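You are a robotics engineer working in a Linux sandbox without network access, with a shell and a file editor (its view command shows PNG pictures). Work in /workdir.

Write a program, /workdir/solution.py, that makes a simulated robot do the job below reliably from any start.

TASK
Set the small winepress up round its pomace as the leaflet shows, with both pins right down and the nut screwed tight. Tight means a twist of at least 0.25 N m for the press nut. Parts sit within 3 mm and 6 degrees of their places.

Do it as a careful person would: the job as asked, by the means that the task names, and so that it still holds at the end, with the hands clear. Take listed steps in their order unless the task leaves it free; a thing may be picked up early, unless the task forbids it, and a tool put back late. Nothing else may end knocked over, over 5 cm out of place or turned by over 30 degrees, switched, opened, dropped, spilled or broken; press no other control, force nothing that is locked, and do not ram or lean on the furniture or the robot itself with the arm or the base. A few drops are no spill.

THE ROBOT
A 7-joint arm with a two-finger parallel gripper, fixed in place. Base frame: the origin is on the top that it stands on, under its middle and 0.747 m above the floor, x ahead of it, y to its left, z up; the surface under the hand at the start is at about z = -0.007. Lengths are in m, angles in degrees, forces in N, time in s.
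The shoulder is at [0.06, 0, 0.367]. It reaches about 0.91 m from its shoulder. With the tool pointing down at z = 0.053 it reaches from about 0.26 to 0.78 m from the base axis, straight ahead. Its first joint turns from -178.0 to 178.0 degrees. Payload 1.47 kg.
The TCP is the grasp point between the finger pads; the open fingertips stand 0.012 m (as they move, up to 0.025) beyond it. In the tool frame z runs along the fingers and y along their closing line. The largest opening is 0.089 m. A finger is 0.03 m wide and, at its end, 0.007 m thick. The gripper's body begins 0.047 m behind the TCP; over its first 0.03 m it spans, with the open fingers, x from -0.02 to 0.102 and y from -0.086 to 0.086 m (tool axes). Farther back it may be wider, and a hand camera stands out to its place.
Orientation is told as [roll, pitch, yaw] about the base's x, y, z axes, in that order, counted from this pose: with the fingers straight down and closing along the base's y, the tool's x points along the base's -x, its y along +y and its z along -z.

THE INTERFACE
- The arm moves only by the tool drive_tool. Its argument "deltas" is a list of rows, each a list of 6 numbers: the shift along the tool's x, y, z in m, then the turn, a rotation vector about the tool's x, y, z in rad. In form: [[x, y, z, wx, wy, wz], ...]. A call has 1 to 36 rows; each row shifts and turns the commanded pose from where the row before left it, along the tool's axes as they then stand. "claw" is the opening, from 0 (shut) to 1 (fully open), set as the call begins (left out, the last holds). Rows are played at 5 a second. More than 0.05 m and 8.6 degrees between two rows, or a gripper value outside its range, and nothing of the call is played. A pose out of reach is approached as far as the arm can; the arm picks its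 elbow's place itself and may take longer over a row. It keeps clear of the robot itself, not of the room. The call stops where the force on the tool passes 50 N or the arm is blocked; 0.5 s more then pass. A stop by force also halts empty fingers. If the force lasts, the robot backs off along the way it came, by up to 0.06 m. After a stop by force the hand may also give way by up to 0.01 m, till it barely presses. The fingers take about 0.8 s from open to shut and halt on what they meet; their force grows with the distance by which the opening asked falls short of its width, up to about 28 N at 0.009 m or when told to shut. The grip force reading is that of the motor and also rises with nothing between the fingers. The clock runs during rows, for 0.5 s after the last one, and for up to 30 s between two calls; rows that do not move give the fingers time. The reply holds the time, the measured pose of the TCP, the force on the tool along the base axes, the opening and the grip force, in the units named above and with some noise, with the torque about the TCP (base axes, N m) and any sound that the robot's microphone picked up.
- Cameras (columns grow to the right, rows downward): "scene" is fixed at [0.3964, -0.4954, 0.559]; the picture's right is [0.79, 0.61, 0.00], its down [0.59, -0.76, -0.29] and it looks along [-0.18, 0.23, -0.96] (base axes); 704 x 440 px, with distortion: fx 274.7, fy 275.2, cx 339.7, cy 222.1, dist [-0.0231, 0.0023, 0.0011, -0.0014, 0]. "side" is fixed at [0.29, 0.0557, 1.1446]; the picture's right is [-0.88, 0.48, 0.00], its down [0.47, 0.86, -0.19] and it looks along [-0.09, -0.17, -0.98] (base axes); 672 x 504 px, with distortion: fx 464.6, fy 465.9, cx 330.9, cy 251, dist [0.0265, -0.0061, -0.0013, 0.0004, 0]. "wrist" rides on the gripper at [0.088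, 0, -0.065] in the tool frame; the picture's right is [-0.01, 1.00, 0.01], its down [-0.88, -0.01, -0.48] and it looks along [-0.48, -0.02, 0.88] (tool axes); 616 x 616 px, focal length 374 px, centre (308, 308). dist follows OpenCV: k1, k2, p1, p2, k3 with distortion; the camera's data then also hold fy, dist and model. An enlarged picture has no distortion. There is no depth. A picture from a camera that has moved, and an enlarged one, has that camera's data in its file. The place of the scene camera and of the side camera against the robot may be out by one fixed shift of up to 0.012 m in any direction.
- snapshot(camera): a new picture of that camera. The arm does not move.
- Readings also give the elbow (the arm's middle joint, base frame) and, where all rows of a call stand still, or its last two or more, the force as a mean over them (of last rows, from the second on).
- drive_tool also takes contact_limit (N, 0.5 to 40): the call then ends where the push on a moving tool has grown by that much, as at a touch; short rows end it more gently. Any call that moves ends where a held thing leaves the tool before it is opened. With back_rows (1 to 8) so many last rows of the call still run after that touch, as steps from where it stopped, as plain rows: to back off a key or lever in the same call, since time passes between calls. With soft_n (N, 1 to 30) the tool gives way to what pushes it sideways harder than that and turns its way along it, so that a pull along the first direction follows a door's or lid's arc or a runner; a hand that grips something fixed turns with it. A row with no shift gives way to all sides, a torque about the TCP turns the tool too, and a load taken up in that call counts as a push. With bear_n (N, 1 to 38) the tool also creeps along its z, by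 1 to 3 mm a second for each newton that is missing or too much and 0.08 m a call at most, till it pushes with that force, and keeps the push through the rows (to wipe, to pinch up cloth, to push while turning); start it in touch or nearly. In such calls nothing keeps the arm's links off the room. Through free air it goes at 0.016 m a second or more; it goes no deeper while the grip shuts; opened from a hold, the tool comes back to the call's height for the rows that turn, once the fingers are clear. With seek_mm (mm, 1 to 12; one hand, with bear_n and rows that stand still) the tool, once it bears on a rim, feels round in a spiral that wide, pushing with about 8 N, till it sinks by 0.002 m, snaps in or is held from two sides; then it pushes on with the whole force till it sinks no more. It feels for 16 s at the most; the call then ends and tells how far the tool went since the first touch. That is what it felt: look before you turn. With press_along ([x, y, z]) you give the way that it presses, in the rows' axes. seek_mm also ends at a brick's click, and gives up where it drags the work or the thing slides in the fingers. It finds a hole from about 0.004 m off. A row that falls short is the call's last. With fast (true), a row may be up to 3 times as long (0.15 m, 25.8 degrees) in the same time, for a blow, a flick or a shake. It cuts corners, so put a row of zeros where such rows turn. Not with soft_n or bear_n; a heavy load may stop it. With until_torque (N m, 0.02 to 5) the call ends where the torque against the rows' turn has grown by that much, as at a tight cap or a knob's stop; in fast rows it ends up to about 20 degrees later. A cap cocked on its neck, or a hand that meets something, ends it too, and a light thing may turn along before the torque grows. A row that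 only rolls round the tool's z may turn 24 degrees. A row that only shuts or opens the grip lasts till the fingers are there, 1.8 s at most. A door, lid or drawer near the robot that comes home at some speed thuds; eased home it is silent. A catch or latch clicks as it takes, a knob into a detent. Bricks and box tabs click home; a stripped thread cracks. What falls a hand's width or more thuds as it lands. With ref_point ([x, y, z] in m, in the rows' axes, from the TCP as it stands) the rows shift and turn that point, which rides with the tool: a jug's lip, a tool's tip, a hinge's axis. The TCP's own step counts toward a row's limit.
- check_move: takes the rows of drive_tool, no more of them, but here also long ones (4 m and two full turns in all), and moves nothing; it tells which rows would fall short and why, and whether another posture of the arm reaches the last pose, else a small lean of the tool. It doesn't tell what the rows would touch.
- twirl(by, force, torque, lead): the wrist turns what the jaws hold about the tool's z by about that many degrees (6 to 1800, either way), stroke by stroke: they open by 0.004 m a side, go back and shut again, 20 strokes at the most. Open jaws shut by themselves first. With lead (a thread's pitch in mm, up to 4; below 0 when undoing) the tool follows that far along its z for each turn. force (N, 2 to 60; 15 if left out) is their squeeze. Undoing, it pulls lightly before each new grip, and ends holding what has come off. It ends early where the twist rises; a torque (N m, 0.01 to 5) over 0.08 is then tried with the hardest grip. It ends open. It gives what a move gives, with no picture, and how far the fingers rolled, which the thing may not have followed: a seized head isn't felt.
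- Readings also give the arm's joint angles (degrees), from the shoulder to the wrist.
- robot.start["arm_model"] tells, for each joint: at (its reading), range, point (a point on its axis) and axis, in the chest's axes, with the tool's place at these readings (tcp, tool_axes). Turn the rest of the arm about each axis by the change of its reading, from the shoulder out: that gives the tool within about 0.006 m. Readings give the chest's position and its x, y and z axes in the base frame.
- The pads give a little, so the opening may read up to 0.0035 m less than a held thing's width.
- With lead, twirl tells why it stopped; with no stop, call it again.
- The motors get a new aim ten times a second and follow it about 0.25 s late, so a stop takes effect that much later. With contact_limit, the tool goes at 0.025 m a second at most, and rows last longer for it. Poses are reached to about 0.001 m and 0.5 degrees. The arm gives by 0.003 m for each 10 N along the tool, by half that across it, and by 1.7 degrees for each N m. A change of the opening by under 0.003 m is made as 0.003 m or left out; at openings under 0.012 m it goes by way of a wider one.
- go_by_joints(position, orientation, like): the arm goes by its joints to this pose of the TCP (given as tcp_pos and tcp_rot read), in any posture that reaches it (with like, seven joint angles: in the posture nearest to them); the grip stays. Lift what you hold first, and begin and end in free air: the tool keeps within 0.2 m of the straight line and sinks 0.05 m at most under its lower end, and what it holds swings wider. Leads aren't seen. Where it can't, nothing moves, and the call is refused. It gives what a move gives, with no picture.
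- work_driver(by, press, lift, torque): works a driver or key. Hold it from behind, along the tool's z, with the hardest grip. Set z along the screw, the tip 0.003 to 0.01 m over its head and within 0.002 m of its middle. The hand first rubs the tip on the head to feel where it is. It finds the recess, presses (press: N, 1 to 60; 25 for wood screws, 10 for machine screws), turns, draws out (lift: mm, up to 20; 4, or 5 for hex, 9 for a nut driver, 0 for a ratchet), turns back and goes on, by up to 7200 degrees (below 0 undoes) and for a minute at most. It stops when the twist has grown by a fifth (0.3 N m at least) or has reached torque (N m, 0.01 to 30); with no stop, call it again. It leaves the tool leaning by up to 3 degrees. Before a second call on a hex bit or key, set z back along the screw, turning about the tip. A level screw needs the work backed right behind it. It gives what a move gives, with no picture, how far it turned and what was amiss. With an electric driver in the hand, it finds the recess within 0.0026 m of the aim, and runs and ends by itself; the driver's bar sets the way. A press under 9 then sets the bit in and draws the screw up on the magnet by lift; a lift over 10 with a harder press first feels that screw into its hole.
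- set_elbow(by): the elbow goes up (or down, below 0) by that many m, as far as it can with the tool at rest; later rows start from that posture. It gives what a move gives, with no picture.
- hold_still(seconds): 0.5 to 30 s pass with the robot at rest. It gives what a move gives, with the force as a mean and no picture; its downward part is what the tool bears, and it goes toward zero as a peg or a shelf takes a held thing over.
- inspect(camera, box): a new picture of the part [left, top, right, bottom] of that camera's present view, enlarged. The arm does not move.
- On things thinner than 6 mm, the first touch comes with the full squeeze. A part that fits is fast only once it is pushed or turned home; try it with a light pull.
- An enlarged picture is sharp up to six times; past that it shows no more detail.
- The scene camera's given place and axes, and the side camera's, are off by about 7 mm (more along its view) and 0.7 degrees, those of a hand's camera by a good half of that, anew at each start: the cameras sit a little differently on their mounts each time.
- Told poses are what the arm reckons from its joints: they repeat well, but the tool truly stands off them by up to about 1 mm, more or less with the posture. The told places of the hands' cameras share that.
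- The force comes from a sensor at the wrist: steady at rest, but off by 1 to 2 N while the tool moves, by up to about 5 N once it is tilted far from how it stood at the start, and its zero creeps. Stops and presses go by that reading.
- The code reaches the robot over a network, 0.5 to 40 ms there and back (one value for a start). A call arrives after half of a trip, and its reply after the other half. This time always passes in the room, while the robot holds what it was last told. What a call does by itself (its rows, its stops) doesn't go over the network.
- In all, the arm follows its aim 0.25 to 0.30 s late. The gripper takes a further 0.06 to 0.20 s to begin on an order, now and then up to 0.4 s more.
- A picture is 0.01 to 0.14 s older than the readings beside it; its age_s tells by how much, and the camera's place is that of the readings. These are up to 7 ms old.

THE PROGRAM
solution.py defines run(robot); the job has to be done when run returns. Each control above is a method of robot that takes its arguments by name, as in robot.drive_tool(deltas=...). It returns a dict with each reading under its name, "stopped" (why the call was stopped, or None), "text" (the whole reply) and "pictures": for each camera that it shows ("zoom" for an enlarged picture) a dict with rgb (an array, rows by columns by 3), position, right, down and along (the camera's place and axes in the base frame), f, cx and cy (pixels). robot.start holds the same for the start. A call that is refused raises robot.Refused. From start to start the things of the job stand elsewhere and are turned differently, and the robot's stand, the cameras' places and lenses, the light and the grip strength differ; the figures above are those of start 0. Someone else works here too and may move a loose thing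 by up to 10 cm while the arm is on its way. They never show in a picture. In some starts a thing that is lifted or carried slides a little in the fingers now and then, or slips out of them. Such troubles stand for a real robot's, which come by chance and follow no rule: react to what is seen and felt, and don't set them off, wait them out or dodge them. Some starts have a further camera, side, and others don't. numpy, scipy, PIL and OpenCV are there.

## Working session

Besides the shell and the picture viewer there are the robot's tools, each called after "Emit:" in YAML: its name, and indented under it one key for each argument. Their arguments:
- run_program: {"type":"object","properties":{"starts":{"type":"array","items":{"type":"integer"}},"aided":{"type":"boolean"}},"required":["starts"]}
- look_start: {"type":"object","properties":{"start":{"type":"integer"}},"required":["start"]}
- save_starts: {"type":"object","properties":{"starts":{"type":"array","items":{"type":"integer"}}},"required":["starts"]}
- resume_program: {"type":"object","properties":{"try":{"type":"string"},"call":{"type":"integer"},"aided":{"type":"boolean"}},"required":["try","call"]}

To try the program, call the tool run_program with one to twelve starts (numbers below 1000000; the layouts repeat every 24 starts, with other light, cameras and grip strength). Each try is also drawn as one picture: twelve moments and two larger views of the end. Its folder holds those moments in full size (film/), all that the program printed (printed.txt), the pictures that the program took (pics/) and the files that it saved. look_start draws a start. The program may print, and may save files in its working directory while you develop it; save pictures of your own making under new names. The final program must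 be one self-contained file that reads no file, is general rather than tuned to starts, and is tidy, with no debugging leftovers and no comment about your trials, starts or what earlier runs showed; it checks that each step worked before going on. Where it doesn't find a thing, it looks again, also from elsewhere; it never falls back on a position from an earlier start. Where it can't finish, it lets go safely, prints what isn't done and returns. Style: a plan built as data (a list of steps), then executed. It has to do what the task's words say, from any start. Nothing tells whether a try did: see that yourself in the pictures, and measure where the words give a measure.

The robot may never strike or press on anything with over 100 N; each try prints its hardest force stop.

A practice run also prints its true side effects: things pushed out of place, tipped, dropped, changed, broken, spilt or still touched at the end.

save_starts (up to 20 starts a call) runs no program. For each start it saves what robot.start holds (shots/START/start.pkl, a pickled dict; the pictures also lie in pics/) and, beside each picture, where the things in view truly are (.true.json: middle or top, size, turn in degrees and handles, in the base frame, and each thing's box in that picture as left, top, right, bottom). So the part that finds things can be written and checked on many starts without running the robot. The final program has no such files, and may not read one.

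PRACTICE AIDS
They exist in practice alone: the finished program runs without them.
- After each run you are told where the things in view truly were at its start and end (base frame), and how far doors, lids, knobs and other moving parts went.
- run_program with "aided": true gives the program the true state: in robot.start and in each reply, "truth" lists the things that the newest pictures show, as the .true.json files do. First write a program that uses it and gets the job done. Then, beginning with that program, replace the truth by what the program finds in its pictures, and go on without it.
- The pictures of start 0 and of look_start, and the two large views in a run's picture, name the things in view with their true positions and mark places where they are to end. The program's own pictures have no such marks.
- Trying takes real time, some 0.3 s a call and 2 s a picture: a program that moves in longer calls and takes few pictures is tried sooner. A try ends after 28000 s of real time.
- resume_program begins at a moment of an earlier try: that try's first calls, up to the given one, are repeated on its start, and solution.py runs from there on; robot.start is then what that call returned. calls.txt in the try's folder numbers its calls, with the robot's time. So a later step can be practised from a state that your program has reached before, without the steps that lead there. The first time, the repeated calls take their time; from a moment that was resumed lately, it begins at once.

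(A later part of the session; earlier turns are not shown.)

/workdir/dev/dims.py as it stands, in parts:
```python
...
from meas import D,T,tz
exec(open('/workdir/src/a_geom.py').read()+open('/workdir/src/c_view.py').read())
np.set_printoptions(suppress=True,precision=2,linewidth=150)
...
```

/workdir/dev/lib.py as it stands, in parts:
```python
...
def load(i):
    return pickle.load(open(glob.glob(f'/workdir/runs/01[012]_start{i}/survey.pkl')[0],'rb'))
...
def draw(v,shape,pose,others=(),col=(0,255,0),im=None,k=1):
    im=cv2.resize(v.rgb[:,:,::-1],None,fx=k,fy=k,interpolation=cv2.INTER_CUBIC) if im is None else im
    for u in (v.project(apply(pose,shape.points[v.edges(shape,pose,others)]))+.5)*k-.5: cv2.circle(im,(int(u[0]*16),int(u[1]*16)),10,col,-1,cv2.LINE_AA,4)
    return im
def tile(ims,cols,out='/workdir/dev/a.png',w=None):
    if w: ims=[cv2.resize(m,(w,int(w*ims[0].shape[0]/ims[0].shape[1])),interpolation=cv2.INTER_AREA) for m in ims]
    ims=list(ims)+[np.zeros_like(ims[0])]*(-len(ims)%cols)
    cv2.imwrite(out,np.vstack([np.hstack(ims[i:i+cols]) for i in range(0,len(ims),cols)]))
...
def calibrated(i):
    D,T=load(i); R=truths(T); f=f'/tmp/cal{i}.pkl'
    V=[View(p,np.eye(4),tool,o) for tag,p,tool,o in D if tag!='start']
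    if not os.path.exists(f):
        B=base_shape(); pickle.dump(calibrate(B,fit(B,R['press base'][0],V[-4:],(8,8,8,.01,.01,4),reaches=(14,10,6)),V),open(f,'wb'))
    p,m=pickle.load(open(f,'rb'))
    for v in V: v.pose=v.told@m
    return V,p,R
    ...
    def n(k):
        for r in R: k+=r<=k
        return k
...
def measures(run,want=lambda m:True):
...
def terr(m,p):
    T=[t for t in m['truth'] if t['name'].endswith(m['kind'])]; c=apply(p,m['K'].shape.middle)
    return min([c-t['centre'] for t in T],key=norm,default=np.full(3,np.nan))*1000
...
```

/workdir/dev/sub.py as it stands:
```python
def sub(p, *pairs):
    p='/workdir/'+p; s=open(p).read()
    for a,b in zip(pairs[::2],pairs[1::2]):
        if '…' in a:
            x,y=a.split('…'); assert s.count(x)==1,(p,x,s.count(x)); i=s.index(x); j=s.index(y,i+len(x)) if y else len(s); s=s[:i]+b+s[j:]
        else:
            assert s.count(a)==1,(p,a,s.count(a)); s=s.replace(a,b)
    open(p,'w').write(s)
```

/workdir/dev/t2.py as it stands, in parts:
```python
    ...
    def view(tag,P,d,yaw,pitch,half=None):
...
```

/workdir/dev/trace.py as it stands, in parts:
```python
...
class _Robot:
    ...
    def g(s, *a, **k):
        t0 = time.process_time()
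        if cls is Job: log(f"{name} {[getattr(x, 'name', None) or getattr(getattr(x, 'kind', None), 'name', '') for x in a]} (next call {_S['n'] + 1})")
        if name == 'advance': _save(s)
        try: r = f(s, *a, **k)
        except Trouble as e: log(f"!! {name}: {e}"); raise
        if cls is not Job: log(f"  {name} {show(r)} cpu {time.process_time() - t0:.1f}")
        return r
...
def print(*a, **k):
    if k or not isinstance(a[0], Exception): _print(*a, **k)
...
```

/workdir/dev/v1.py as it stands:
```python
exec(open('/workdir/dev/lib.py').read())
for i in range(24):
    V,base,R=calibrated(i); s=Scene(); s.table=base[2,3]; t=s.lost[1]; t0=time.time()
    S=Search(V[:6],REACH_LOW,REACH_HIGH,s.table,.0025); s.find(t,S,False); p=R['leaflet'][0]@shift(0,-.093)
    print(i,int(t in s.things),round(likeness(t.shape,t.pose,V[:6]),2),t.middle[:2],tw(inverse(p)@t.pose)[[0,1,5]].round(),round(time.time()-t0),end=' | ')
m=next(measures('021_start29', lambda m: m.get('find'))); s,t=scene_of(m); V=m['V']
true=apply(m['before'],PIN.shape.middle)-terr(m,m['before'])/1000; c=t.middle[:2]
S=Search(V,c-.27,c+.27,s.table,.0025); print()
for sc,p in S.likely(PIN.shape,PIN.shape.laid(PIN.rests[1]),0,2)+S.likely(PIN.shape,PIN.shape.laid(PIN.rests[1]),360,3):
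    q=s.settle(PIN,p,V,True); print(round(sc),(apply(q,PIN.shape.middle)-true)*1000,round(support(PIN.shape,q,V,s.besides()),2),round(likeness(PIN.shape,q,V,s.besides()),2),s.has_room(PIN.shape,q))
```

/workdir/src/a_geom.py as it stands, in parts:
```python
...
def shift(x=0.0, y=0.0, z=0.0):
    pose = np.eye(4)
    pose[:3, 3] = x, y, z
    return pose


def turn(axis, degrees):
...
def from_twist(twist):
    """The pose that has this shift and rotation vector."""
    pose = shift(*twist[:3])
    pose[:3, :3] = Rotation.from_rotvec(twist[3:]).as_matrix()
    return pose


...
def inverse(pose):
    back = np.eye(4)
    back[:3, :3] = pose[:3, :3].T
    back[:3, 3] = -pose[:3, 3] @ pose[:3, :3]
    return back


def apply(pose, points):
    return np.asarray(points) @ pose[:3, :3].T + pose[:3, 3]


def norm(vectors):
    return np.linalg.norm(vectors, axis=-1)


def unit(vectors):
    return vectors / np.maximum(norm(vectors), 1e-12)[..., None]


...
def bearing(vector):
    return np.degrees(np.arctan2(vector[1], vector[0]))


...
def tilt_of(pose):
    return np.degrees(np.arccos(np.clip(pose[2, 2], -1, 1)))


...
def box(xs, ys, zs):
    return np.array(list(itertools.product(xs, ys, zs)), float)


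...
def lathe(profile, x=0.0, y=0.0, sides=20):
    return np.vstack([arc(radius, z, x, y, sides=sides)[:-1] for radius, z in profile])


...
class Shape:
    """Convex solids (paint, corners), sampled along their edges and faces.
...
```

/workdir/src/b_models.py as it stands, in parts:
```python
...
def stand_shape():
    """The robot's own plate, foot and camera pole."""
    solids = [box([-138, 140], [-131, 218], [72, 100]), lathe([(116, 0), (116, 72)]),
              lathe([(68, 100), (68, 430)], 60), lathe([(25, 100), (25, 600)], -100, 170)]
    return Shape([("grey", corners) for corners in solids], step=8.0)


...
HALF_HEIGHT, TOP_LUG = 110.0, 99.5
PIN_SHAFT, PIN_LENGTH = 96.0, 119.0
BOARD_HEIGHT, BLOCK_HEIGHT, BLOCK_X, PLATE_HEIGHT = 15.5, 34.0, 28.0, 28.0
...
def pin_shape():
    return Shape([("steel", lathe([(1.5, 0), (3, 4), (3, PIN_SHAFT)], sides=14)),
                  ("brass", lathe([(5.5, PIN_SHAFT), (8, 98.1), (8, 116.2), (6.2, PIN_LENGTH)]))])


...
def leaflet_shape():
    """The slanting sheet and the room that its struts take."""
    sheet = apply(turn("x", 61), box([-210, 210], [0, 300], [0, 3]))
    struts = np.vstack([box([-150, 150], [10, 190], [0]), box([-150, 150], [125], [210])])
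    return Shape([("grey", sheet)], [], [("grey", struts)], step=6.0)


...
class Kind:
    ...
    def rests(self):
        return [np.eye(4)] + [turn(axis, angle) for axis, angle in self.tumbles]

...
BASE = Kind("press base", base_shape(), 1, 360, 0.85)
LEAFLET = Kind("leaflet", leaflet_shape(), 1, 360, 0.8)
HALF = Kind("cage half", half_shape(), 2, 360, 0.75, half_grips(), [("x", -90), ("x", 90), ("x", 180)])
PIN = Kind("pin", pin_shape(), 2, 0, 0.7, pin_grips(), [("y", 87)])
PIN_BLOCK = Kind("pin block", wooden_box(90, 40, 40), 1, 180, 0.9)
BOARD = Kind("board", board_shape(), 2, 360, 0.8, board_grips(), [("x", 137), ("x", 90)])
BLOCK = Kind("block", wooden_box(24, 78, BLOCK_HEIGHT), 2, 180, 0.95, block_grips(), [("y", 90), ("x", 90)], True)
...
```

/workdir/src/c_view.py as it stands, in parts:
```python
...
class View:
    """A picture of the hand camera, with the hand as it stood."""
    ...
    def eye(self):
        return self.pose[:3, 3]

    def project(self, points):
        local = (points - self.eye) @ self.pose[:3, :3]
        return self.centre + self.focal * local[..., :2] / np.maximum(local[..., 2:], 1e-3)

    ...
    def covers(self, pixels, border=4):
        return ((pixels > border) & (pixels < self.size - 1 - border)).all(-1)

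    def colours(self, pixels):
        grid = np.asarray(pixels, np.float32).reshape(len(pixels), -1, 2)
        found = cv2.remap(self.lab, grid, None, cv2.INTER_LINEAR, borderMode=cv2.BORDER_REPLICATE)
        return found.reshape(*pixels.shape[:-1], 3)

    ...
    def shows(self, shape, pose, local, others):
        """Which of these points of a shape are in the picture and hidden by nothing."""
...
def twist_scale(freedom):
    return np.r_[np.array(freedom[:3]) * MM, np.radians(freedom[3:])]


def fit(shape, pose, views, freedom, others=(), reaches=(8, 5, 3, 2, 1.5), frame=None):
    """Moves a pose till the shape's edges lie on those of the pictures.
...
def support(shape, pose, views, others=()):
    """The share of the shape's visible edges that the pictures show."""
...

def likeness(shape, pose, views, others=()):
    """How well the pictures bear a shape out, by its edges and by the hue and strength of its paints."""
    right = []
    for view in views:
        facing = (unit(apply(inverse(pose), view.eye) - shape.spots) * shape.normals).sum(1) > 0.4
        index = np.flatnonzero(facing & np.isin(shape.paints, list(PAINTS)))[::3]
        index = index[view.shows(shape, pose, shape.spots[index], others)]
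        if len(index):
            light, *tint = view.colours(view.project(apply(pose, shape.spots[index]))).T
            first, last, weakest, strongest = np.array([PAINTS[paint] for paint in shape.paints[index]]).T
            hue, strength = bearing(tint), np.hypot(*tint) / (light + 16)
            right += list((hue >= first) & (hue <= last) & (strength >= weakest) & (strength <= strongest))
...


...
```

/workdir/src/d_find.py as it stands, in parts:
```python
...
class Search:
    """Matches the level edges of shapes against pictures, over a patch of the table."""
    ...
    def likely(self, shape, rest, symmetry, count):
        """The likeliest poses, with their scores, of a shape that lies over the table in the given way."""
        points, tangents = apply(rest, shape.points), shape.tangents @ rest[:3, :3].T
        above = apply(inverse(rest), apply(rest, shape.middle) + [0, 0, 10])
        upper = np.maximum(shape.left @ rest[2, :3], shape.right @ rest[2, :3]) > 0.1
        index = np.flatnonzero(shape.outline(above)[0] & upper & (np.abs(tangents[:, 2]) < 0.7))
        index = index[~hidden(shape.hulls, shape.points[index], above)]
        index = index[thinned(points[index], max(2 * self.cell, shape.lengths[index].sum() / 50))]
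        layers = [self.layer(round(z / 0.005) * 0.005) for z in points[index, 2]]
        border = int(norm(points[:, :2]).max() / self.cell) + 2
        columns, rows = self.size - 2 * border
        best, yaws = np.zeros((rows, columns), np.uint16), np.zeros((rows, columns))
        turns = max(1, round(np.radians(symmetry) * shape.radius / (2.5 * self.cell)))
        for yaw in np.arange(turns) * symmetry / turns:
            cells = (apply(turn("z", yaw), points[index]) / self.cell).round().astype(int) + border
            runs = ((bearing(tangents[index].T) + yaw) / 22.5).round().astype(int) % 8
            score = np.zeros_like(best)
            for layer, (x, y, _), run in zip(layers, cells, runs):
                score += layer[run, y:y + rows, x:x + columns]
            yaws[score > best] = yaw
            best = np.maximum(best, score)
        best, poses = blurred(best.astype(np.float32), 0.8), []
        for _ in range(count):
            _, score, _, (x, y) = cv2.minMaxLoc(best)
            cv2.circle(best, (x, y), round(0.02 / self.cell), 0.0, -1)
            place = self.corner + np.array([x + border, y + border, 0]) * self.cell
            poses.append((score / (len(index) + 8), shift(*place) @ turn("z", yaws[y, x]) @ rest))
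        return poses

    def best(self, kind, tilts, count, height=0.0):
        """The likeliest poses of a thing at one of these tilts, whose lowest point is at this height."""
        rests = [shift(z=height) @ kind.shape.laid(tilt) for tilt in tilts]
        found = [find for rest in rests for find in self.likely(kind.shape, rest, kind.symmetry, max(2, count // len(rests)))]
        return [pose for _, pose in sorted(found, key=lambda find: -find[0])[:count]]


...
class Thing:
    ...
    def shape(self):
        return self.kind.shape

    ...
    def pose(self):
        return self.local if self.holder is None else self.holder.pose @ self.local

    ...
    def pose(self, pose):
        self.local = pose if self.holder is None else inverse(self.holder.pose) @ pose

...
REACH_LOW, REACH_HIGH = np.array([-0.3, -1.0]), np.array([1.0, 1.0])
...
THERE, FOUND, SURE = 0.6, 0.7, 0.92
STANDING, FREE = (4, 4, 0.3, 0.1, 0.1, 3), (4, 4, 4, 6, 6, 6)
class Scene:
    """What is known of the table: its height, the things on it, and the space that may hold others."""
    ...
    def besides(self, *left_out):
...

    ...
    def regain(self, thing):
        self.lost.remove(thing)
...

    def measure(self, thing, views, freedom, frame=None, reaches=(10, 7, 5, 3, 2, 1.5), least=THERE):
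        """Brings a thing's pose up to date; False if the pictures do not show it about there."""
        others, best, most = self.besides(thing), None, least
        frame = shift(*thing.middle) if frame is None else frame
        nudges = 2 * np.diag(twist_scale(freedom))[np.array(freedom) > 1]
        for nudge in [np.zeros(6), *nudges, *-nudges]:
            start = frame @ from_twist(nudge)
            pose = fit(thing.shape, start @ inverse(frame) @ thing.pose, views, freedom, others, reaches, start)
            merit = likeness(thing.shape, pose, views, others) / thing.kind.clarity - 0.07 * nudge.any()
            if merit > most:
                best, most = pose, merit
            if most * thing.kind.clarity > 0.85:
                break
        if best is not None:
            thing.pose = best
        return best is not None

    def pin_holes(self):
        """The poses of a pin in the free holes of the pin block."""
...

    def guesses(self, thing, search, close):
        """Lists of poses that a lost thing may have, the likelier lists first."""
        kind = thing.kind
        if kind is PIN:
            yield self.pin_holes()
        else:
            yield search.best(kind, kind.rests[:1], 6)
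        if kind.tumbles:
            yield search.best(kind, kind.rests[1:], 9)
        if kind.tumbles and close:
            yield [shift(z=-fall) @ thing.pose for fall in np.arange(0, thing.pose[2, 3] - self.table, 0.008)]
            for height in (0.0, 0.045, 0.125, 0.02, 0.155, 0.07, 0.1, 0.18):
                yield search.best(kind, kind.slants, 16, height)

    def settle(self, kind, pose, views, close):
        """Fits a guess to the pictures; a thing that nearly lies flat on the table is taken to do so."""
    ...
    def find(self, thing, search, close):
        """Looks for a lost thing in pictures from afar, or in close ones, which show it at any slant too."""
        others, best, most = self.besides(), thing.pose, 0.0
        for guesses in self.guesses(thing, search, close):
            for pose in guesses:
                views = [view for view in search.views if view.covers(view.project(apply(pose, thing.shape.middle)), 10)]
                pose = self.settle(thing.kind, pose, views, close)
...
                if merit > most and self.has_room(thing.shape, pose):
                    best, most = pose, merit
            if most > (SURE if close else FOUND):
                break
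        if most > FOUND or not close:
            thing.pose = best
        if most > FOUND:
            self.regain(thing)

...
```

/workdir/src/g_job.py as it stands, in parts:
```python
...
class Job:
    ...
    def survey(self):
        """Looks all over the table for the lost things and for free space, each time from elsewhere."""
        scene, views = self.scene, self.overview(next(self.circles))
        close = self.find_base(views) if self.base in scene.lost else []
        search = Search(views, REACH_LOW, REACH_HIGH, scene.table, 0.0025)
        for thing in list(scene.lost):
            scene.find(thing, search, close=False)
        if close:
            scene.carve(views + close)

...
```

```bash
cd /workdir && cat > /tmp/e.py <<'E'
exec(open('dev/sub.py').read())
sub('src/b_models.py','[("grey", sheet)], [], [("grey", struts)]','[("paper", sheet)], [], [("paper", struts)]')
sub('src/d_find.py','''        found = [find for rest in rests…        return [pose for _''','''        found = []
        for rest in rests:
            symmetry = kind.symmetry if abs(rest[2, 2]) > 0.99 else 360
            found += self.likely(kind.shape, rest, symmetry, max(2, count // len(rests)))
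''','''            yield self.pin_holes()
''','''            yield self.pin_holes()
        elif kind is LEAFLET:
            yield [pose @ shift(x) for pose in search.best(kind, kind.rests, 3) for x in np.linspace(-0.05, 0.05, 11)]
''')
E
python3 /tmp/e.py; sed -i "s/p=R\['leaflet'\]\[0\]@shift(0,-.093)/p=R['leaflet'][0]@shift(0,-.093) if 'leaflet' in R else t.pose/" dev/v1.py; OMP_NUM_THREADS=1 python3 dev/v1.py
```

```text
0 1 0.57 [ 0.53 -0.36] [ 2.  6. -0.] 1 | 1 1 0.71 [0.55 0.26] [ 0. -3.  0.] 1 | 2 1 0.65 [ 0.62 -0.26] [ 1. -1. -0.] 1 | 3 1 0.7 [ 0.67 -0.09] [-0.  1. -0.] 1 | 4 1 0.66 [ 0.56 -0.07] [ 0. -2.  0.] 1 | 5 0 0.57 [ 0.66 -0.2 ] [-0.  2.  0.] 1 | 6 0 0.48 [ 0.29 -0.36] [0. 0. 0.] 1 | 7 1 0.67 [ 0.62 -0.03] [-1.  2. -0.] 1 | 8 0 0.62 [ 0.66 -0.13] [-1. -0. -1.] 1 | 9 0 0.36 [ 0.61 -0.41] [ 1.  3. -0.] 1 | 10 1 0.82 [-0.09 -0.52] [  -67. -1041.   -87.] 1 | 11 1 0.54 [ 0.64 -0.27] [ 0.  3. -0.] 1 | 12 1 0.7 [ 0.6  -0.36] [-2. -1. -0.] 1 | 13 1 0.85 [ 0.63 -0.18] [ 0.  0. -0.] 1 | 14 0 0.4 [ 0.62 -0.36] [11.  7.  0.] 1 | 15 0 0.48 [ 0.56 -0.15] [1. 1. 0.] 1 | 16 1 0.83 [ 0.62 -0.2 ] [ 1.  0. -1.] 1 | 17 1 0.54 [-0.02  0.51] [-835. -357.   76.] 1 | 18 1 0.69 [ 0.61 -0.14] [ 1. -2. -0.] 1 | 19 1 0.64 [ 0.6  -0.17] [ 1.  0. -0.] 1 | 20 1 0.63 [ 0.69 -0.21] [-1.  1. -0.] 1 | 21 1 0.67 [ 0.66 -0.07] [-1.  2. -1.] 1 | 22 0 0.42 [ 0.72 -0.17] [4. 3. 1.] 1 | 23 1 0.71 [ 0.56 -0.38] [ 1.  1. -1.] 1 | 
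126 [ 42.74 173.19   2.67] 0.22 0.1 True
112 [ 23.13 175.65   2.99] 0.22 0.1 True
182 [-0.74 -0.88 -0.26] 0.82 0.82 True
163 [-49.08 -85.4   -0.39] 0.52 0.29 True
163 [ -50.67 -108.44   -3.45] 0.6 0.31 False
```

```bash
cd /workdir && cat > dev/v2.py <<'E'
exec(open('/workdir/dev/lib.py').read())
C=[calibrated(i) for i in (0,5,9,11,14,15,22)]
for a,L,W,T in [(61,300,210,3),(60,300,210,3),(60,303,210,3),(60,304,212,3),(60.5,302,210,3),(61,302,210,1),(60,305,210,1),(62,297,210,3),(62,299,210,2),(63,297,210,1)]:
    sh=Shape([('grey',apply(turn('x',a),box([-W,W],[0,L],[0,T])))],step=6.); o=[]
    for V,base,R in C:
        p=R['leaflet'][0]@shift(0,-.093); p[2,3]=base[2,3]; q=fit(sh,p,V,STANDING,(),(8,6,4,3,2)); o.append(support(sh,q,V))
    print(a,L,W,T,np.array(o))
for V,base,R in C:
    p=R['leaflet'][0]@shift(0,-.093); c=np.vstack([v.colours(v.project(apply(p,sh.spots[::9]))[v.shows(sh,p,sh.spots[::9],())]) for v in V if v.shows(sh,p,sh.spots[::9],()).any()]); print(np.percentile(c[:,0],[10,30,50]),np.percentile(norm(c[:,1:])/(c[:,0]+16),[50,70]),end=';')
E
OMP_NUM_THREADS=1 python3 dev/v2.py
```

```text
61 300 210 3 [0.84 0.75 0.79 0.83 0.76 0.83 0.73]
60 300 210 3 [0.8  0.84 0.75 0.83 0.76 0.77 0.76]
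60 303 210 3 [0.84 0.84 0.81 0.91 0.8  0.86 0.89]
60 304 212 3 [0.9  0.8  0.85 0.79 0.9  0.7  0.86]
60.5 302 210 3 [0.82 0.85 0.81 0.93 0.82 0.89 0.87]
61 302 210 1 [0.81 0.87 0.77 0.9  0.72 0.83 0.75]
60 305 210 1 [0.82 0.86 0.79 0.88 0.81 0.81 0.75]
62 297 210 3 [0.81 0.77 0.8  0.79 0.79 0.72 0.7 ]
62 299 210 2 [0.8  0.75 0.79 0.76 0.79 0.69 0.69]
63 297 210 1 [0.7  0.7  0.66 0.68 0.73 0.57 0.61]
[58.14 76.83 91.06] [0.09 0.16];[58.27 73.06 81.26] [0.08 0.08];[72.31 87.12 97.68] [0.02 0.08];[59.98 84.92 95.59] [0.04 0.06];[61.18 77.64 90.48] [0.05 0.09];[48.9  65.64 70.89] [0.05 0.06];[61.27 79.34 82.02] [0.05 0.05];
```

```bash
cd /workdir && cat > /tmp/e.py <<'E'
exec(open('dev/sub.py').read())
sub('src/b_models.py','[("paper", struts)]','[("air", struts)]','turn("x", 61), box([-210, 210], [0, 300]','turn("x", 60.5), box([-210.5, 210.5], [0, 302.5]')
sub('src/c_view.py','PAINTS = {…\n\n','''PAINTS = {"red": (5, 52, 0.45, 9, 0), "wood": (35, 125, 0.08, 0.9, 0), "brass": (40, 115, 0.36, 9, 0),
          "grey": (-180, 180, 0, 0.3, 0), "paper": (-180, 180, 0, 0.25, 52)}''',
'first, last, weakest, strongest =','first, last, weakest, strongest, darkest =',
'right += list((hue >= first) & (hue <= last) & (strength >= weakest) & (strength <= strongest))','right += list((hue >= first) & (hue <= last) & (strength >= weakest) & (strength <= strongest) & (light >= darkest))',
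'by the hue and strength of its paints','by the hue, strength and lightness of its paints')
sub('src/d_find.py','''views = [view for view in search.views if view.covers(view.project(apply(pose, thing.shape.middle)), 10)]''','''views = [view for view in search.views if view.covers(view.project(apply(pose, thing.shape.coarse))).mean() > 0.4]''')
sub('src/g_job.py','search = Search(views, REACH_LOW, REACH_HIGH, scene.table, 0.0025)','search = Search(views + close, REACH_LOW, REACH_HIGH, scene.table, 0.0025)')
E
python3 /tmp/e.py; cat > dev/surv.py <<'E'
exec(open('/workdir/dev/lib.py').read())
for i in range(24):
    V,base,R=calibrated(i); s=Scene(); s.table=base[2,3]; b=s.lost[0]; b.pose=base; s.regain(b); t0=time.time()
    S=Search(V,REACH_LOW,REACH_HIGH,s.table,.0025); bad=[]; L={}
    for t in list(s.lost):
        s.find(t,S,False); T=[p@shift(0,-.093*(n=='leaflet')) for n,ps in R.items() if n.endswith(t.kind.name) and (n!='pin block' or t.kind is PIN_BLOCK) for p in ps]
        e=min([norm(p[:2,3]-t.pose[:2,3]) for p in T],default=0)*1000; l=likeness(t.shape,t.pose,V,s.besides(t))/t.kind.clarity; L[t.kind.name]=min(l,L.get(t.kind.name,9))
        if t in s.lost or e>6: bad.append((t.kind.name,t in s.things,round(e),round(l,2)))
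    w=min(L,key=L.get); print(i,f"{L['leaflet']:.2f} {w} {L[w]:.2f}",bad or '',end=' | ',flush=True)
print(time.time()-t0)
E
OMP_NUM_THREADS=1 python3 dev/surv.py
```

```text
0 1.17 pin block 0.96  | 1 1.13 board 0.90  | 2 1.11 block 0.87  | 3 1.16 block 1.00  | 4 1.12 board 0.91  | 5 1.14 block 0.98  | 6 0.18 leaflet 0.18 [('leaflet', False, 0, np.float64(0.18))] | 7 1.11 block 0.91  | 8 1.16 block 0.96  | 9 1.08 pin block 0.92  | 10 1.16 board 0.92  | 11 1.15 block 0.96  | 12 1.15 pin 0.78  | 13 1.14 block 0.95  | 14 1.19 pin block 0.80  | 15 1.14 board 0.93  | 16 1.16 board 0.96  | 17 0.21 leaflet 0.21 [('leaflet', False, 27, np.float64(0.21))] | 18 1.18 block 0.46 [('block', False, 421, np.float64(0.46))] | 19 1.15 pin 0.88  | 20 1.12 pin block 0.94  | 21 1.14 pin block 0.96  | 22 1.13 block 0.76  | 23 1.10 pin block 0.95  | 8.91155195236206
```

```bash
cd /workdir && cat > dev/v2.py <<'E'
exec(open('/workdir/dev/lib.py').read())
ims=[]
for i in (6,17): 
    V,base,R=calibrated(i); print(base[:2,3],[p[:2,3] for p in R.get('leaflet',[])])
for i in (18,22):
  V,base,R=calibrated(i)
  for p in R['press block']:
    vs=[v for v in V if v.covers(v.project(apply(p,BLOCK.shape.coarse))).mean()>.4]; O=[(stand_shape(),np.eye(4)),(BASE.shape,base)]+[(HALF.shape,h) for h in R['cage half']]
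    q=fit(BLOCK.shape,p,vs,STANDING,O,(6,4,3,2)); print(i,p[:2,3],[(round(float(support(BLOCK.shape,q,[v],O)),2),round(float(likeness(BLOCK.shape,q,[v],O)),2)) for v in vs])
    S=Search(V,REACH_LOW,REACH_HIGH,base[2,3],.0025); print([int(norm(g[:2,3]-p[:2,3])*1000) for g in S.best(BLOCK,BLOCK.rests[:1],14)])
E
OMP_NUM_THREADS=1 python3 dev/v2.py
```

```text
[ 0.44 -0.1 ] []
[ 0.38 -0.27] [array([ 0.69, -0.22])]
18 [0.43 0.39] [(0.82, 0.82), (0.94, 0.94), (0.87, 0.87), (0.89, 0.89), (0.82, 0.82), (0.91, 0.91)]
[93, 1111, 544, 957, 1316, 1114, 581, 1131, 583, 562, 535, 561, 2, 651]
18 [0.47 0.47] [(0.94, 0.94), (0.88, 0.88), (0.94, 0.94), (0.0, 0.0), (0.95, 0.95)]
[1, 1173, 486, 1014, 1410, 1178, 507, 1194, 511, 488, 480, 490, 96, 706]
22 [0.5 0.4] [(0.67, 0.67), (0.68, 0.68), (0.82, 0.82), (0.52, 0.52), (0.0, 0.0), (0.6, 0.6), (0.76, 0.76)]
[358, 1, 1091, 1117, 546, 500, 458, 1111, 567, 489, 1141, 1097, 502, 587]
22 [0.69 0.09] [(0.85, 0.85), (0.65, 0.65), (0.93, 0.93), (0.81, 0.81), (0.51, 0.51), (0.84, 0.84), (0.62, 0.62), (0.91, 0.91)]
[1, 357, 743, 770, 764, 681, 557, 763, 785, 610, 792, 752, 715, 804]
```

```bash
cd /workdir && cat > /tmp/e.py <<'E'
exec(open('dev/sub.py').read())
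sub('src/c_view.py','''def likeness(shape, pose, views, others=()):
    """How well the pictures bear a shape out, by its edges and by the hue, strength and lightness of its paints."""''','''def paintwork(shape, pose, views, others=()):
    """The share of the shape's visible faces that have the hue, the strength and the lightness of their paint."""''',
'''    return support(shape, pose, views, others) * (min(1.0, 0.45 + np.mean(right)) if right else 1.0)
''','''    return np.mean(right or 1)


def likeness(shape, pose, views, others=()):
    """How well the pictures bear a shape out."""
    return support(shape, pose, views, others) * min(1.0, 0.45 + paintwork(shape, pose, views, others))
''')
sub('src/d_find.py','round(0.02 / self.cell)','round(0.4 * shape.radius / self.cell)',
'kind.rests, 3) for x in np.linspace(-0.05, 0.05, 11)','kind.rests, 12) for x in np.linspace(-0.06, 0.06, 11)',
'kind.rests[:1], 6)','kind.rests[:1], 30)','kind.rests[1:], 9)','kind.rests[1:], 30)',
'''                pose = self.settle(thing.kind, pose, views, close)
                merit = likeness(thing.shape, pose, views, others) / thing.kind.clarity if len(views) > close else 0.0
''','''                if len(views) <= close or paintwork(thing.shape, pose, views, others) < 0.3:
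                    continue
                pose = self.settle(thing.kind, pose, views, close)
                merit = likeness(thing.shape, pose, views, others) / thing.kind.clarity
''')
E
python3 /tmp/e.py; OMP_NUM_THREADS=1 python3 dev/surv.py
```

```text
0 1.17 pin block 0.96  | 1 1.13 board 0.90  | 2 1.11 block 0.87  | 3 1.16 block 1.00  | 4 1.12 board 0.91  | 5 1.14 block 0.98  | 6 0.05 leaflet 0.05 [('leaflet', False, 0, np.float64(0.05))] | 7 1.11 block 0.91  | 8 1.16 block 0.96  | 9 1.08 pin block 0.92  | 10 1.16 board 0.92  | 11 1.15 block 0.96  | 12 1.15 pin 0.78  | 13 1.14 block 0.95  | 14 1.19 pin block 0.80  | 15 1.14 board 0.93  | 16 1.16 board 0.96  | 17 1.09 pin block 0.88  | 18 1.18 block 0.96  | 19 1.16 pin 0.88  | 20 1.12 pin block 0.94  | 21 1.14 pin block 0.96  | 22 1.13 block 0.76  | 
Still running in the background as job /tmp/bash_jobs.1000/97f19ea8a47c (pid 29598).
```

```bash
cd /workdir && cat > /tmp/e.py <<'E'
exec(open('dev/sub.py').read())
sub('src/d_find.py','''                    best, most = pose, merit
            if most > (SURE''','''                    best, most = pose, merit
                if most > 1:
                    break
            if most > (SURE''')
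E
python3 /tmp/e.py; cat > dev/v2.py <<'E'
exec(open('/workdir/dev/lib.py').read())
V,base,R=calibrated(6); tile([v.rgb[:,:,::-1] for v in V[1:4]],3,w=400)
E
OMP_NUM_THREADS=1 python3 dev/v2.py; grep -l leaflet shots/{6,30,54,78}/pics/*.true.json | head -1 | xargs python3 -c "
import json,sys
d=json.load(open(sys.argv[1])); d=d if isinstance(d,list) else list(d.values())[0]
print([t for t in d if 'leaflet' in str(t)])" | cut -c1-300
```

```text
Traceback (most recent call last):
  File "<string>", line 4, in <module>
    print([t for t in d if 'leaflet' in str(t)])
                      ^
TypeError: 'float' object is not iterable
```

View /workdir/dev/a.png

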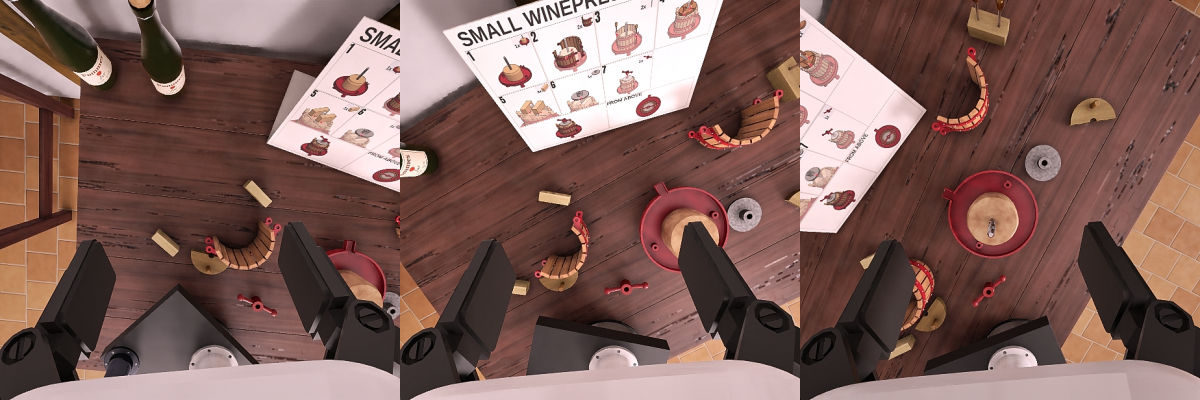

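```bash
cd /workdir && cat > dev/v1.py <<'E'
exec(open('/workdir/dev/lib.py').read())
RUNS=[os.path.basename(d) for d in sorted(glob.glob('/workdir/runs/02[01]_*')) if os.path.exists(d+'/measures.pkl')]
M=[]
for r in RUNS:
    ms=list(measures(r,lambda m:m['kind']=='pin' and m['held'] and not m.get('find') and m['args'][0][0][0]==2 and m['n']<(176 if r[-2:] in('30','33') else 330)))
    for m in ms: m['run']=r; m['O']=[]
    M+=ms
pickle.dump([{k:(v if k!='V' else [(w.rgb,w.pose,w.focal,w.centre,w.tool,w.opening) for w in v]) for k,v in m.items() if k!='K'} for m in M],open('/tmp/pins.pkl','wb'))
ims=[]
for r,n in (('021_start30',160),('021_start33',156),('021_start27',0),('021_start38',119),('021_start34',0)):
    m=[m for m in M if m['run']==r and m['n']>=n][0]; v=m['V'][0]; p=m['after']
    raw=cv2.resize(v.rgb[:,:,::-1],None,fx=4,fy=4,interpolation=cv2.INTER_CUBIC); im=draw(v,PIN.shape,p,k=4)
    ims.append(np.vstack([cv2.getRectSubPix(I,(280,h),tuple((v.project(apply(p,[0,0,z]))+.5)*4)) for I,z,h in((raw,.005,110),(im,.005,110),(im,.107,440))]))
    print(r,m['n'],round(bearing((inverse(v.tool)@p)[[2,0],2]*[-1,-1])),terr(m|{'K':PIN},p))
tile(ims,5)
E
OMP_NUM_THREADS=1 python3 dev/v1.py
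```

```text
Traceback (most recent call last):
  File "/workdir/dev/v1.py", line 5, in <module>
    ms=list(measures(r,lambda m:m['kind']=='pin' and m['held'] and not m.get('find') and m['args'][0][0][0]==2 and m['n']<(176 if r[-2:] in('30','33') else 330)))
  File "<string>", line 46, in measures
  File "<string>", line 40, in run_pics
FileNotFoundError: [Errno 2] No such file or directory: '/workdir/runs/021_start32/calls.txt'
```

View /workdir/dev/a.png

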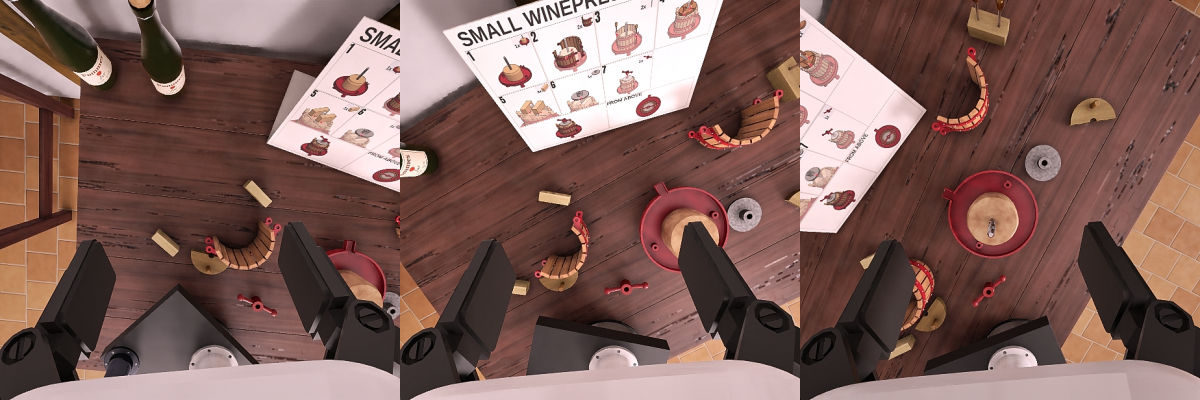

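```bash
cd /workdir && for s in 32 36 37; do tail -1 runs/021_start$s/log.txt | cut -c1-60; done; sed -i "s#d+'/measures.pkl'#d+'/calls.txt'#" dev/v1.py; OMP_NUM_THREADS=1 python3 dev/v1.py && cp dev/a.png dev/b.png
```

```text
  route n3 tight0 rz[(270, 330)] cpu 0.0
 #48 82.5 dr1 {cl3} H[-0.4 -48.7 83.8 179.8 0.4 -0.2] F[-0.3
  pic60x1 cage half (held) 0.89 d=[-0.2 0.1 0.2 -0.1 0.3 -0.
021_start30 160 -36 [ 1.67 -0.72 -0.98]
021_start33 156 47 [ 3.39 -2.11  1.31]
021_start27 164 9 [ 0.73 -0.53 -0.22]
021_start38 119 -29 [ 0.11  0.21 -4.18]
021_start34 120 -22 [-0.35  0.17 -1.32]
```

View /workdir/dev/b.png

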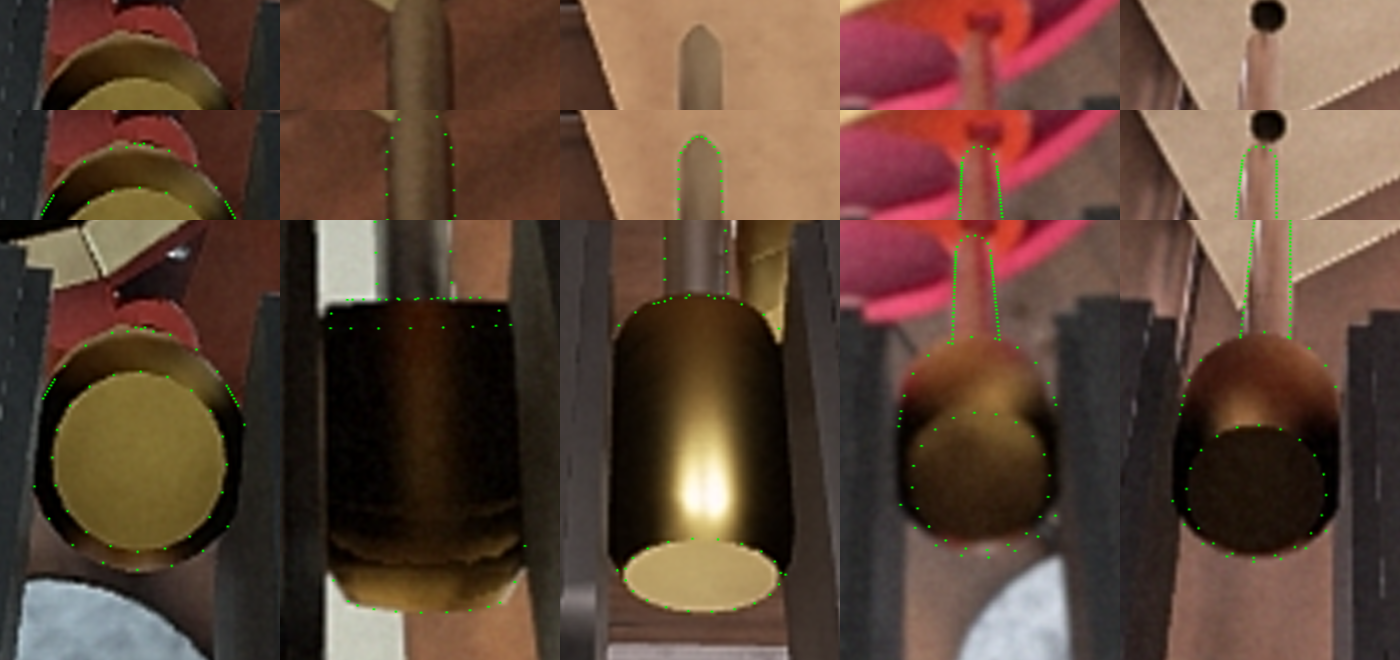

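```bash
cd /workdir && cat > dev/v2.py <<'E'
exec(open('/workdir/dev/lib.py').read())
M=pickle.load(open('/tmp/pins.pkl','rb'))
for m in M:
    rgb,pose,f,c,tool,o=m['V'][0]; v=View(dict(rgb=rgb,position=pose[:3,3],right=pose[:3,0],down=pose[:3,1],along=pose[:3,2],f=f,cx=c[0]+.5,cy=c[1]+.5),np.eye(4),tool,o)
    m['V']=[v]; m['K']=PIN; m['lean']=bearing((inverse(tool)@m['after'])[[2,0],2]*[-1,-1]); m['z']=m['after'][2,3]-m['table']
M=[m for m in M if m['z']<.07 and m['z']>.05 or m['z']>.146]
print(len(M),{tuple(t['size']) for m in M for t in m['truth'] if t['name']=='locking pin'})
def ev(r0=1.5,tl=4,rs=3,b0=5.5,z0=96,z1=98.1,rh=8,z2=116.2,rt=6.2,L=119,show=0,e0=0):
    sh=Shape([("steel",lathe([(r0,e0),(rs,tl),(rs,z0)],sides=14)),("brass",lathe([(b0,z0),(rh,z1),(rh,z2),(rt,L)]))]); E=[]
    for m in M:
        v=m['V'][0]; fr=v.tool@m['anchor']; T=min([t for t in m['truth'] if t['name']=='locking pin'],key=lambda t:norm(m['after'][:3,3]+[0,0,.06]-t['centre']))
        qs=[fit(sh,p,[v],(2,.3,2,.8,4,.1),(),(7,5,3,2,1.5),fr) for p in (m['before'],m['after'])]; q=min(qs,key=lambda q:norm(apply(q,[0,0,.0595])-T['centre']))
        e=(apply(q,[0,0,.0595])-T['centre'])*1000; x=unit(np.cross(v.tool[:3,1],[0,0,-1.])); E.append([m['lean'],e@x,e@v.tool[:3,1],e[2],support(sh,q,[v]),tilt_of(q)-T['tilt']])
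    E=np.array(E); s=''
    for a,b in((-40,-32),(-32,-15),(-15,12),(12,60)):
        k=(E[:,0]>a)&(E[:,0]<=b); s+=f' {np.median(E[k][:,[1,3]],0).round(1)}±{E[k][:,[1,3]].std(0).round(1)}'+(f'n{k.sum()}' if show else '')
    return f'{E[:,4].mean():.3f}'+s
print(ev(show=1))
for kw in eval(sys.argv[1]): print(kw,ev(**kw))
E
OMP_NUM_THREADS=1 python3 dev/v2.py "[dict(r0=.8,tl=5),dict(r0=.8,tl=4,b0=6.5),dict(rs=2.9),dict(rh=7.9),dict(rt=6.4),dict(z0=96.5,b0=6.5,z1=98.3),dict(L=118.5),dict(L=118,z2=115.5),dict(e0=-1,r0=.6),dict(e0=1)]"
```

```text
66 {(0.016, 0.016, 0.119)}
0.865 [-0.5 -1. ]±[0.5 0.6]n6 [-0.5 -1.6]±[0.7 1.4]n24 [-0.6 -0.2]±[0.8 1.3]n19 [-0.  0.]±[3.2 1.4]n17
{'r0': 0.8, 'tl': 5} 0.864 [-0.5 -1. ]±[0.6 0.6] [-0.4 -1.6]±[0.7 1.4] [-0.3 -0.1]±[0.8 1.3] [0.4 0. ]±[3.3 1.4]
{'r0': 0.8, 'tl': 4, 'b0': 6.5} 0.860 [-0.5 -1. ]±[0.5 0.6] [-0.5 -1.6]±[0.7 1.4] [-1.  -0.3]±[0.9 1.3] [-0.5 -0. ]±[3.3 1.5]
{'rs': 2.9} 0.867 [-0.5 -1. ]±[0.6 0.6] [-0.4 -1.6]±[0.7 1.4] [-0.5 -0.1]±[0.9 1.3] [0.1 0.1]±[3.1 1.4]
{'rh': 7.9} 0.871 [-0.1 -0.8]±[0.5 0.6] [-0.3 -1.4]±[0.7 1.4] [-0.5 -0.1]±[0.8 1.2] [0.  0.1]±[3.2 1.4]
{'rt': 6.4} 0.862 [-0.4 -1.4]±[0.5 0.9] [-0.3 -1.7]±[0.8 1.5] [-0.6 -0.3]±[0.6 1.2] [-0.1  0.1]±[3.3 1.4]
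{'z0': 96.5, 'b0': 6.5, 'z1': 98.3} 0.870 [-0.5 -1. ]±[0.5 0.6] [-0.4 -1.6]±[0.7 1.4] [-0.7 -0.3]±[0.8 1.2] [-0.5  0.1]±[3.  1.4]
{'L': 118.5} 0.857 [-0.5 -1. ]±[0.5 0.6] [-0.3 -1.5]±[0.7 1.4] [-0.5  0.3]±[0.7 1.3] [0.1 0.2]±[3.4 1.3]
{'L': 118, 'z2': 115.5} 0.839 [-0.5 -0.8]±[0.5 1. ] [-0.2 -1.2]±[0.7 1.3] [-0.5  0.6]±[0.6 1.2] [-0.2  1.1]±[3.5 1.3]
{'e0': -1, 'r0': 0.6} 0.863 [-0.5 -1. ]±[0.5 0.6] [-0.5 -1.6]±[0.7 1.4] [-0.5 -0.2]±[0.8 1.3] [0.1 0. ]±[3.1 1.4]
{'e0': 1} 0.863 [-0.5 -1. ]±[0.5 0.6] [-0.5 -1.6]±[0.7 1.4] [-0.5 -0.2]±[0.9 1.3] [0.2 0. ]±[3.3 1.4]
```

```bash
cd /workdir && cat > /tmp/e.py <<'E'
exec(open('dev/sub.py').read())
sub('src/b_models.py','lathe([(1.5, 0), (3, 4), (3, PIN_SHAFT)]','lathe([(1, 0), (2.9, 4.5), (2.9, PIN_SHAFT)]','[(5.5, PIN_SHAFT), (8, 98.1), (8, 116.2), (6.2, PIN_LENGTH)]','[(6.2, PIN_SHAFT), (7.9, 98.3), (7.9, 116.2), (6.15, PIN_LENGTH)]','PIN_SHAFT, PIN_LENGTH = 96.0,','PIN_SHAFT, PIN_LENGTH = 96.4,')
sub('dev/v2.py',"    E=np.array(E); s=''","    E=np.array(E); s=''\n    if show==2:\n      for m,e in zip(M,E):\n        if e[0]>12 or abs(e[3])>2.5: print(m['run'][2:].replace('start',''),m['n'],e.round(1),end='; ')")
E
python3 /tmp/e.py; OMP_NUM_THREADS=1 python3 dev/v2.py "[dict(r0=1,tl=4.5,rs=2.9,rh=7.9,z0=96.4,b0=6.2,z1=98.3,rt=6.15,show=2)]" | tail -1 | sed -E 's/ +/ /g'
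```

```text
0_17 128 [19.6 -0.2 0.3 -1.8 0.9 0.4]; 0_17 132 [18.8 1.2 0.2 -1.9 0.9 0.4]; 0_17 134 [19.3 1.4 -0.2 -1.7 0.9 -0.4]; 0_17 199 [28.9 0.3 0.7 -1.9 0.9 0.9]; 0_17 203 [28.7 0.6 1.1 -2.5 0.9 -0.6]; 0_17 207 [29. 1.5 1. -2.2 1. -0.3]; 1_27 201 [-21.7 -0.3 -0.6 -2.6 0.9 0.4]; 1_28 166 [20.4 0.3 0.4 0.6 0.9 -1.1]; 1_28 174 [23.3 0.8 0.3 0.3 0.9 0.2]; 1_28 177 [23.2 0.3 0.9 0.7 0.9 0.4]; 1_31 147 [-9.5 -1.6 0.4 -3.1 0.9 -0.6]; 1_31 151 [-9.6 -1.9 0.9 -3.3 0.9 -0.5]; 1_33 156 [47. -2.4 0.7 1.2 0.9 2.1]; 1_33 160 [47.7 -2.4 -0.2 1.5 0.9 -1. ]; 1_33 163 [40. -2. -0.4 1.6 0.9 -1.4]; 1_33 170 [39.7 -5. -0.2 0.1 0.9 -4.9]; 1_33 175 [ 39.3 -11.1 0. -1. 0.8 -12.6]; 1_34 157 [-20.6 -1.3 -0.7 -2.8 0.9 0.5]; 1_34 160 [-20.2 -0.9 -0.2 -5. 0.8 -0.2]; 1_35 172 [19.7 -0.8 0.7 0.5 0.9 -0.3]; 1_35 176 [19.2 0.1 -0.2 0.4 0.9 -0.7]; 1_35 179 [19.8 0.2 -0. -0.3 0.9 -0.2]; 1_38 119 [-28.5 0.3 -0.3 -4.4 0.6 0.7]; 1_38 123 [-28.6 0.9 -0.4 -4.1 0.7 0.1]; {'r0': 1, 'tl': 4.5, 'rs': 2.9, 'rh': 7.9, 'z0': 96.4, 'b0': 6.2, 'z1': 98.3, 'rt': 6.15, 'show': 2} 0.874 [-0.3 -0.7]±[0.5 0.6]n6 [-0.2 -1.3]±[0.6 1.4]n24 [-0.3 -0.1]±[0.7 1.2]n19 [0.2 0.1]±[3. 1.4]n17
```

```bash
cd /workdir && cat > dev/v3.py <<'E'
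exec(open('/workdir/dev/v2.py').read().split('def ev')[0])
M=[m for m in M if not -40<m['lean']<-32 and not (m['run']=='021_start33' and m['n']>165)]
s=Scene(); sh=PIN.shape; L0=sh.lengths.copy()
for m in M:
    v=m['V'][0]; fr=v.tool@m['anchor']; T=min([t for t in m['truth'] if t['name']=='locking pin'],key=lambda t:norm(m['after'][:3,3]+[0,0,.06]-t['centre']))
    qs=[fit(sh,p,[v],(2,.3,2,.8,4,.1),(),(7,5,3,2,1.5),fr) for p in (m['before'],m['after'])]; m['ref']=min(qs,key=lambda q:norm(apply(q,[0,0,.0595])-T['centre']))
def meas(p,v,fr,free,nud,stop,pen,reaches):
    best,most=None,-9
    for n in nud:
        st=fr@from_twist(np.array(n)*twist_scale((1,)*6)); q=fit(sh,st@inverse(fr)@p,[v],free,(),reaches,st)
        d=tw(inverse(fr)@q@inverse(p)@fr)/np.array((2,.3,2,.8,4,3)); l=support(sh,q,[v])-pen*min(d@d,25)
        if l>most: best,most=q,l
        if most>stop: break
    return best
def test(name,w=1,nud=None,stop=.85,pen=0.,free=(2,.3,2,.8,4,3),reaches=(10,7,5,3,2,1.5)):
    sh.lengths=L0*np.where(sh.points[:,2]<.0046,w,1); rng=np.random.default_rng(0); E=[]
    nud=nud or [(0,)*6]+[tuple(sg*x for x in n) for sg in (1,-1) for n in((4,0,0,0,0,0),(0,0,4,0,0,0),(0,0,0,0,8,0))]
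    for m in M:
        v=m['V'][0]; fr=v.tool@m['anchor']; e=[]
        for k in range(4):
            d=[(0,0,0,0,0,0),(0,0,0,0,rng.uniform(2,6),0),(0,0,0,0,-rng.uniform(2,6),0),(rng.uniform(-3,3),0,-rng.uniform(2,4),0,rng.uniform(-3,3),0)][k]
            q=meas(fr@from_twist(twist_scale(d))@inverse(fr)@m['ref'],v,fr,free,nud,stop,pen,reaches); e.append(norm((q-m['ref'])[:2,3])*1000)
        E.append(e)
    E=np.array(E); print(name,(E>2).sum(0),(E>5).sum(0),[(m['run'][-2:],m['n']) for m,e in zip(M,E) if e.max()>5],flush=True)
N=[(0,0,z,0,a,0) for z in (0,3.5) for a in (0,3.5,-3.5,7,-7)]
test('now'); test('w4',4); test('nostop',1,stop=9,pen=.005); test('w4 nostop',4,stop=9,pen=.005); test('w4 grid',4,N,9,.005); test('w4 grid pen',4,N,9,.015); test('w8 grid',8,N,9,.01); test('w4 grid r',4,N,9,.01,reaches=(7,5,3,2,1.5))
E
OMP_NUM_THREADS=1 python3 dev/v3.py
```

```text
66 {(0.016, 0.016, 0.119)}
now [ 2 21  9 11] [0 8 3 2] [('17', 134), ('17', 203), ('22', 155), ('22', 260), ('28', 139), ('28', 177), ('33', 163), ('34', 120), ('34', 125), ('35', 131)]
w4 [ 6 22  9 11] [2 9 4 2] [('17', 134), ('17', 203), ('22', 151), ('28', 139), ('30', 126), ('33', 127), ('33', 163), ('34', 120), ('34', 125), ('34', 151), ('35', 131)]
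nostop [ 3 14 10  8] [0 3 3 0] [('17', 134), ('22', 155), ('22', 260), ('34', 120), ('35', 131)]
w4 nostop [13 13 10 12] [2 6 5 2] [('17', 134), ('22', 151), ('22', 155), ('30', 126), ('33', 127), ('34', 120), ('34', 125), ('34', 151), ('35', 131)]
w4 grid [ 8 12  9 10] [2 5 3 2] [('17', 134), ('22', 151), ('34', 120), ('35', 131), ('35', 137)]
w4 grid pen [ 7 12  6 10] [2 4 1 3] [('t1', 158), ('17', 134), ('34', 120), ('34', 151), ('35', 131), ('35', 137)]
w8 grid [ 9 11  6 10] [2 4 2 4] [('t1', 130), ('t1', 158), ('22', 151), ('34', 120), ('35', 131), ('35', 137)]
w4 grid r [ 9 13  8 13] [2 6 2 4] [('t1', 130), ('t1', 158), ('17', 134), ('22', 151), ('34', 120), ('34', 125), ('35', 131), ('35', 137)]
```

```bash
cd /workdir && grep -hE '^ +#' runs/021_start{27,29,30,35}/log.txt | grep -B1 'REFUSED' | grep -v -e REFUSED -e '^--' | sed -E 's/^ +#[0-9]+ [0-9.]+ //; s/\{[^}]*\}//; s/F\[.*g[0-9]+//; s/[TH]\[[-0-9.]+ [-0-9.]+ ([0-9]+)[^]]*\]/z\1/' | cut -c1-60 | head -22 | tr '\n' ';'; echo; grep -hE '^ +#' runs/021_start{27,30,34,35,38}/log.txt | grep -oE '\[(-?[0-9]+,){6}-?[0-9]+\]' | python3 -c "
import sys,numpy as np
J=np.array([eval(l) for l in sys.stdin]); print(len(J)); print(np.percentile(J,[0,2,10,50,90,98,100],axis=0).astype(int))"
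```

```text
dr8  z360  ;dr4  z339  ;dr12  z288  [-26,-84,-48,162,-46,91,-14] ;dr10  z280  [-27,-115,-57,156,-59,114,38] ;dr9  z314  [-74,-77,66,150,34,69,57] ;dr3  z482  ;dr3  z481  ;dr3  z483  ;dr3  z483  ;dr3  z482  ;dr3  z482  ;dr3  z482  ;dr3  z482  ;dr3  z481  ;dr3  z482  ;dr3  z482  ;dr3  z481  ;dr3  z481  ;dr3  z483  ;dr3  z483  ;dr3  z481  ;dr3  z481  ;
732
[[-116 -116 -137   42  -79  -75 -163]
 [ -90  -65 -121   63  -54   14 -137]
 [ -68  -39  -46   98  -33   30 -108]
 [  -3   -7   -5  139   -1   55    1]
 [  50   36   27  161   27   77  119]
 [  93   58   45  165   46   90  144]
 [ 147   88  121  168  147  114  149]]
```

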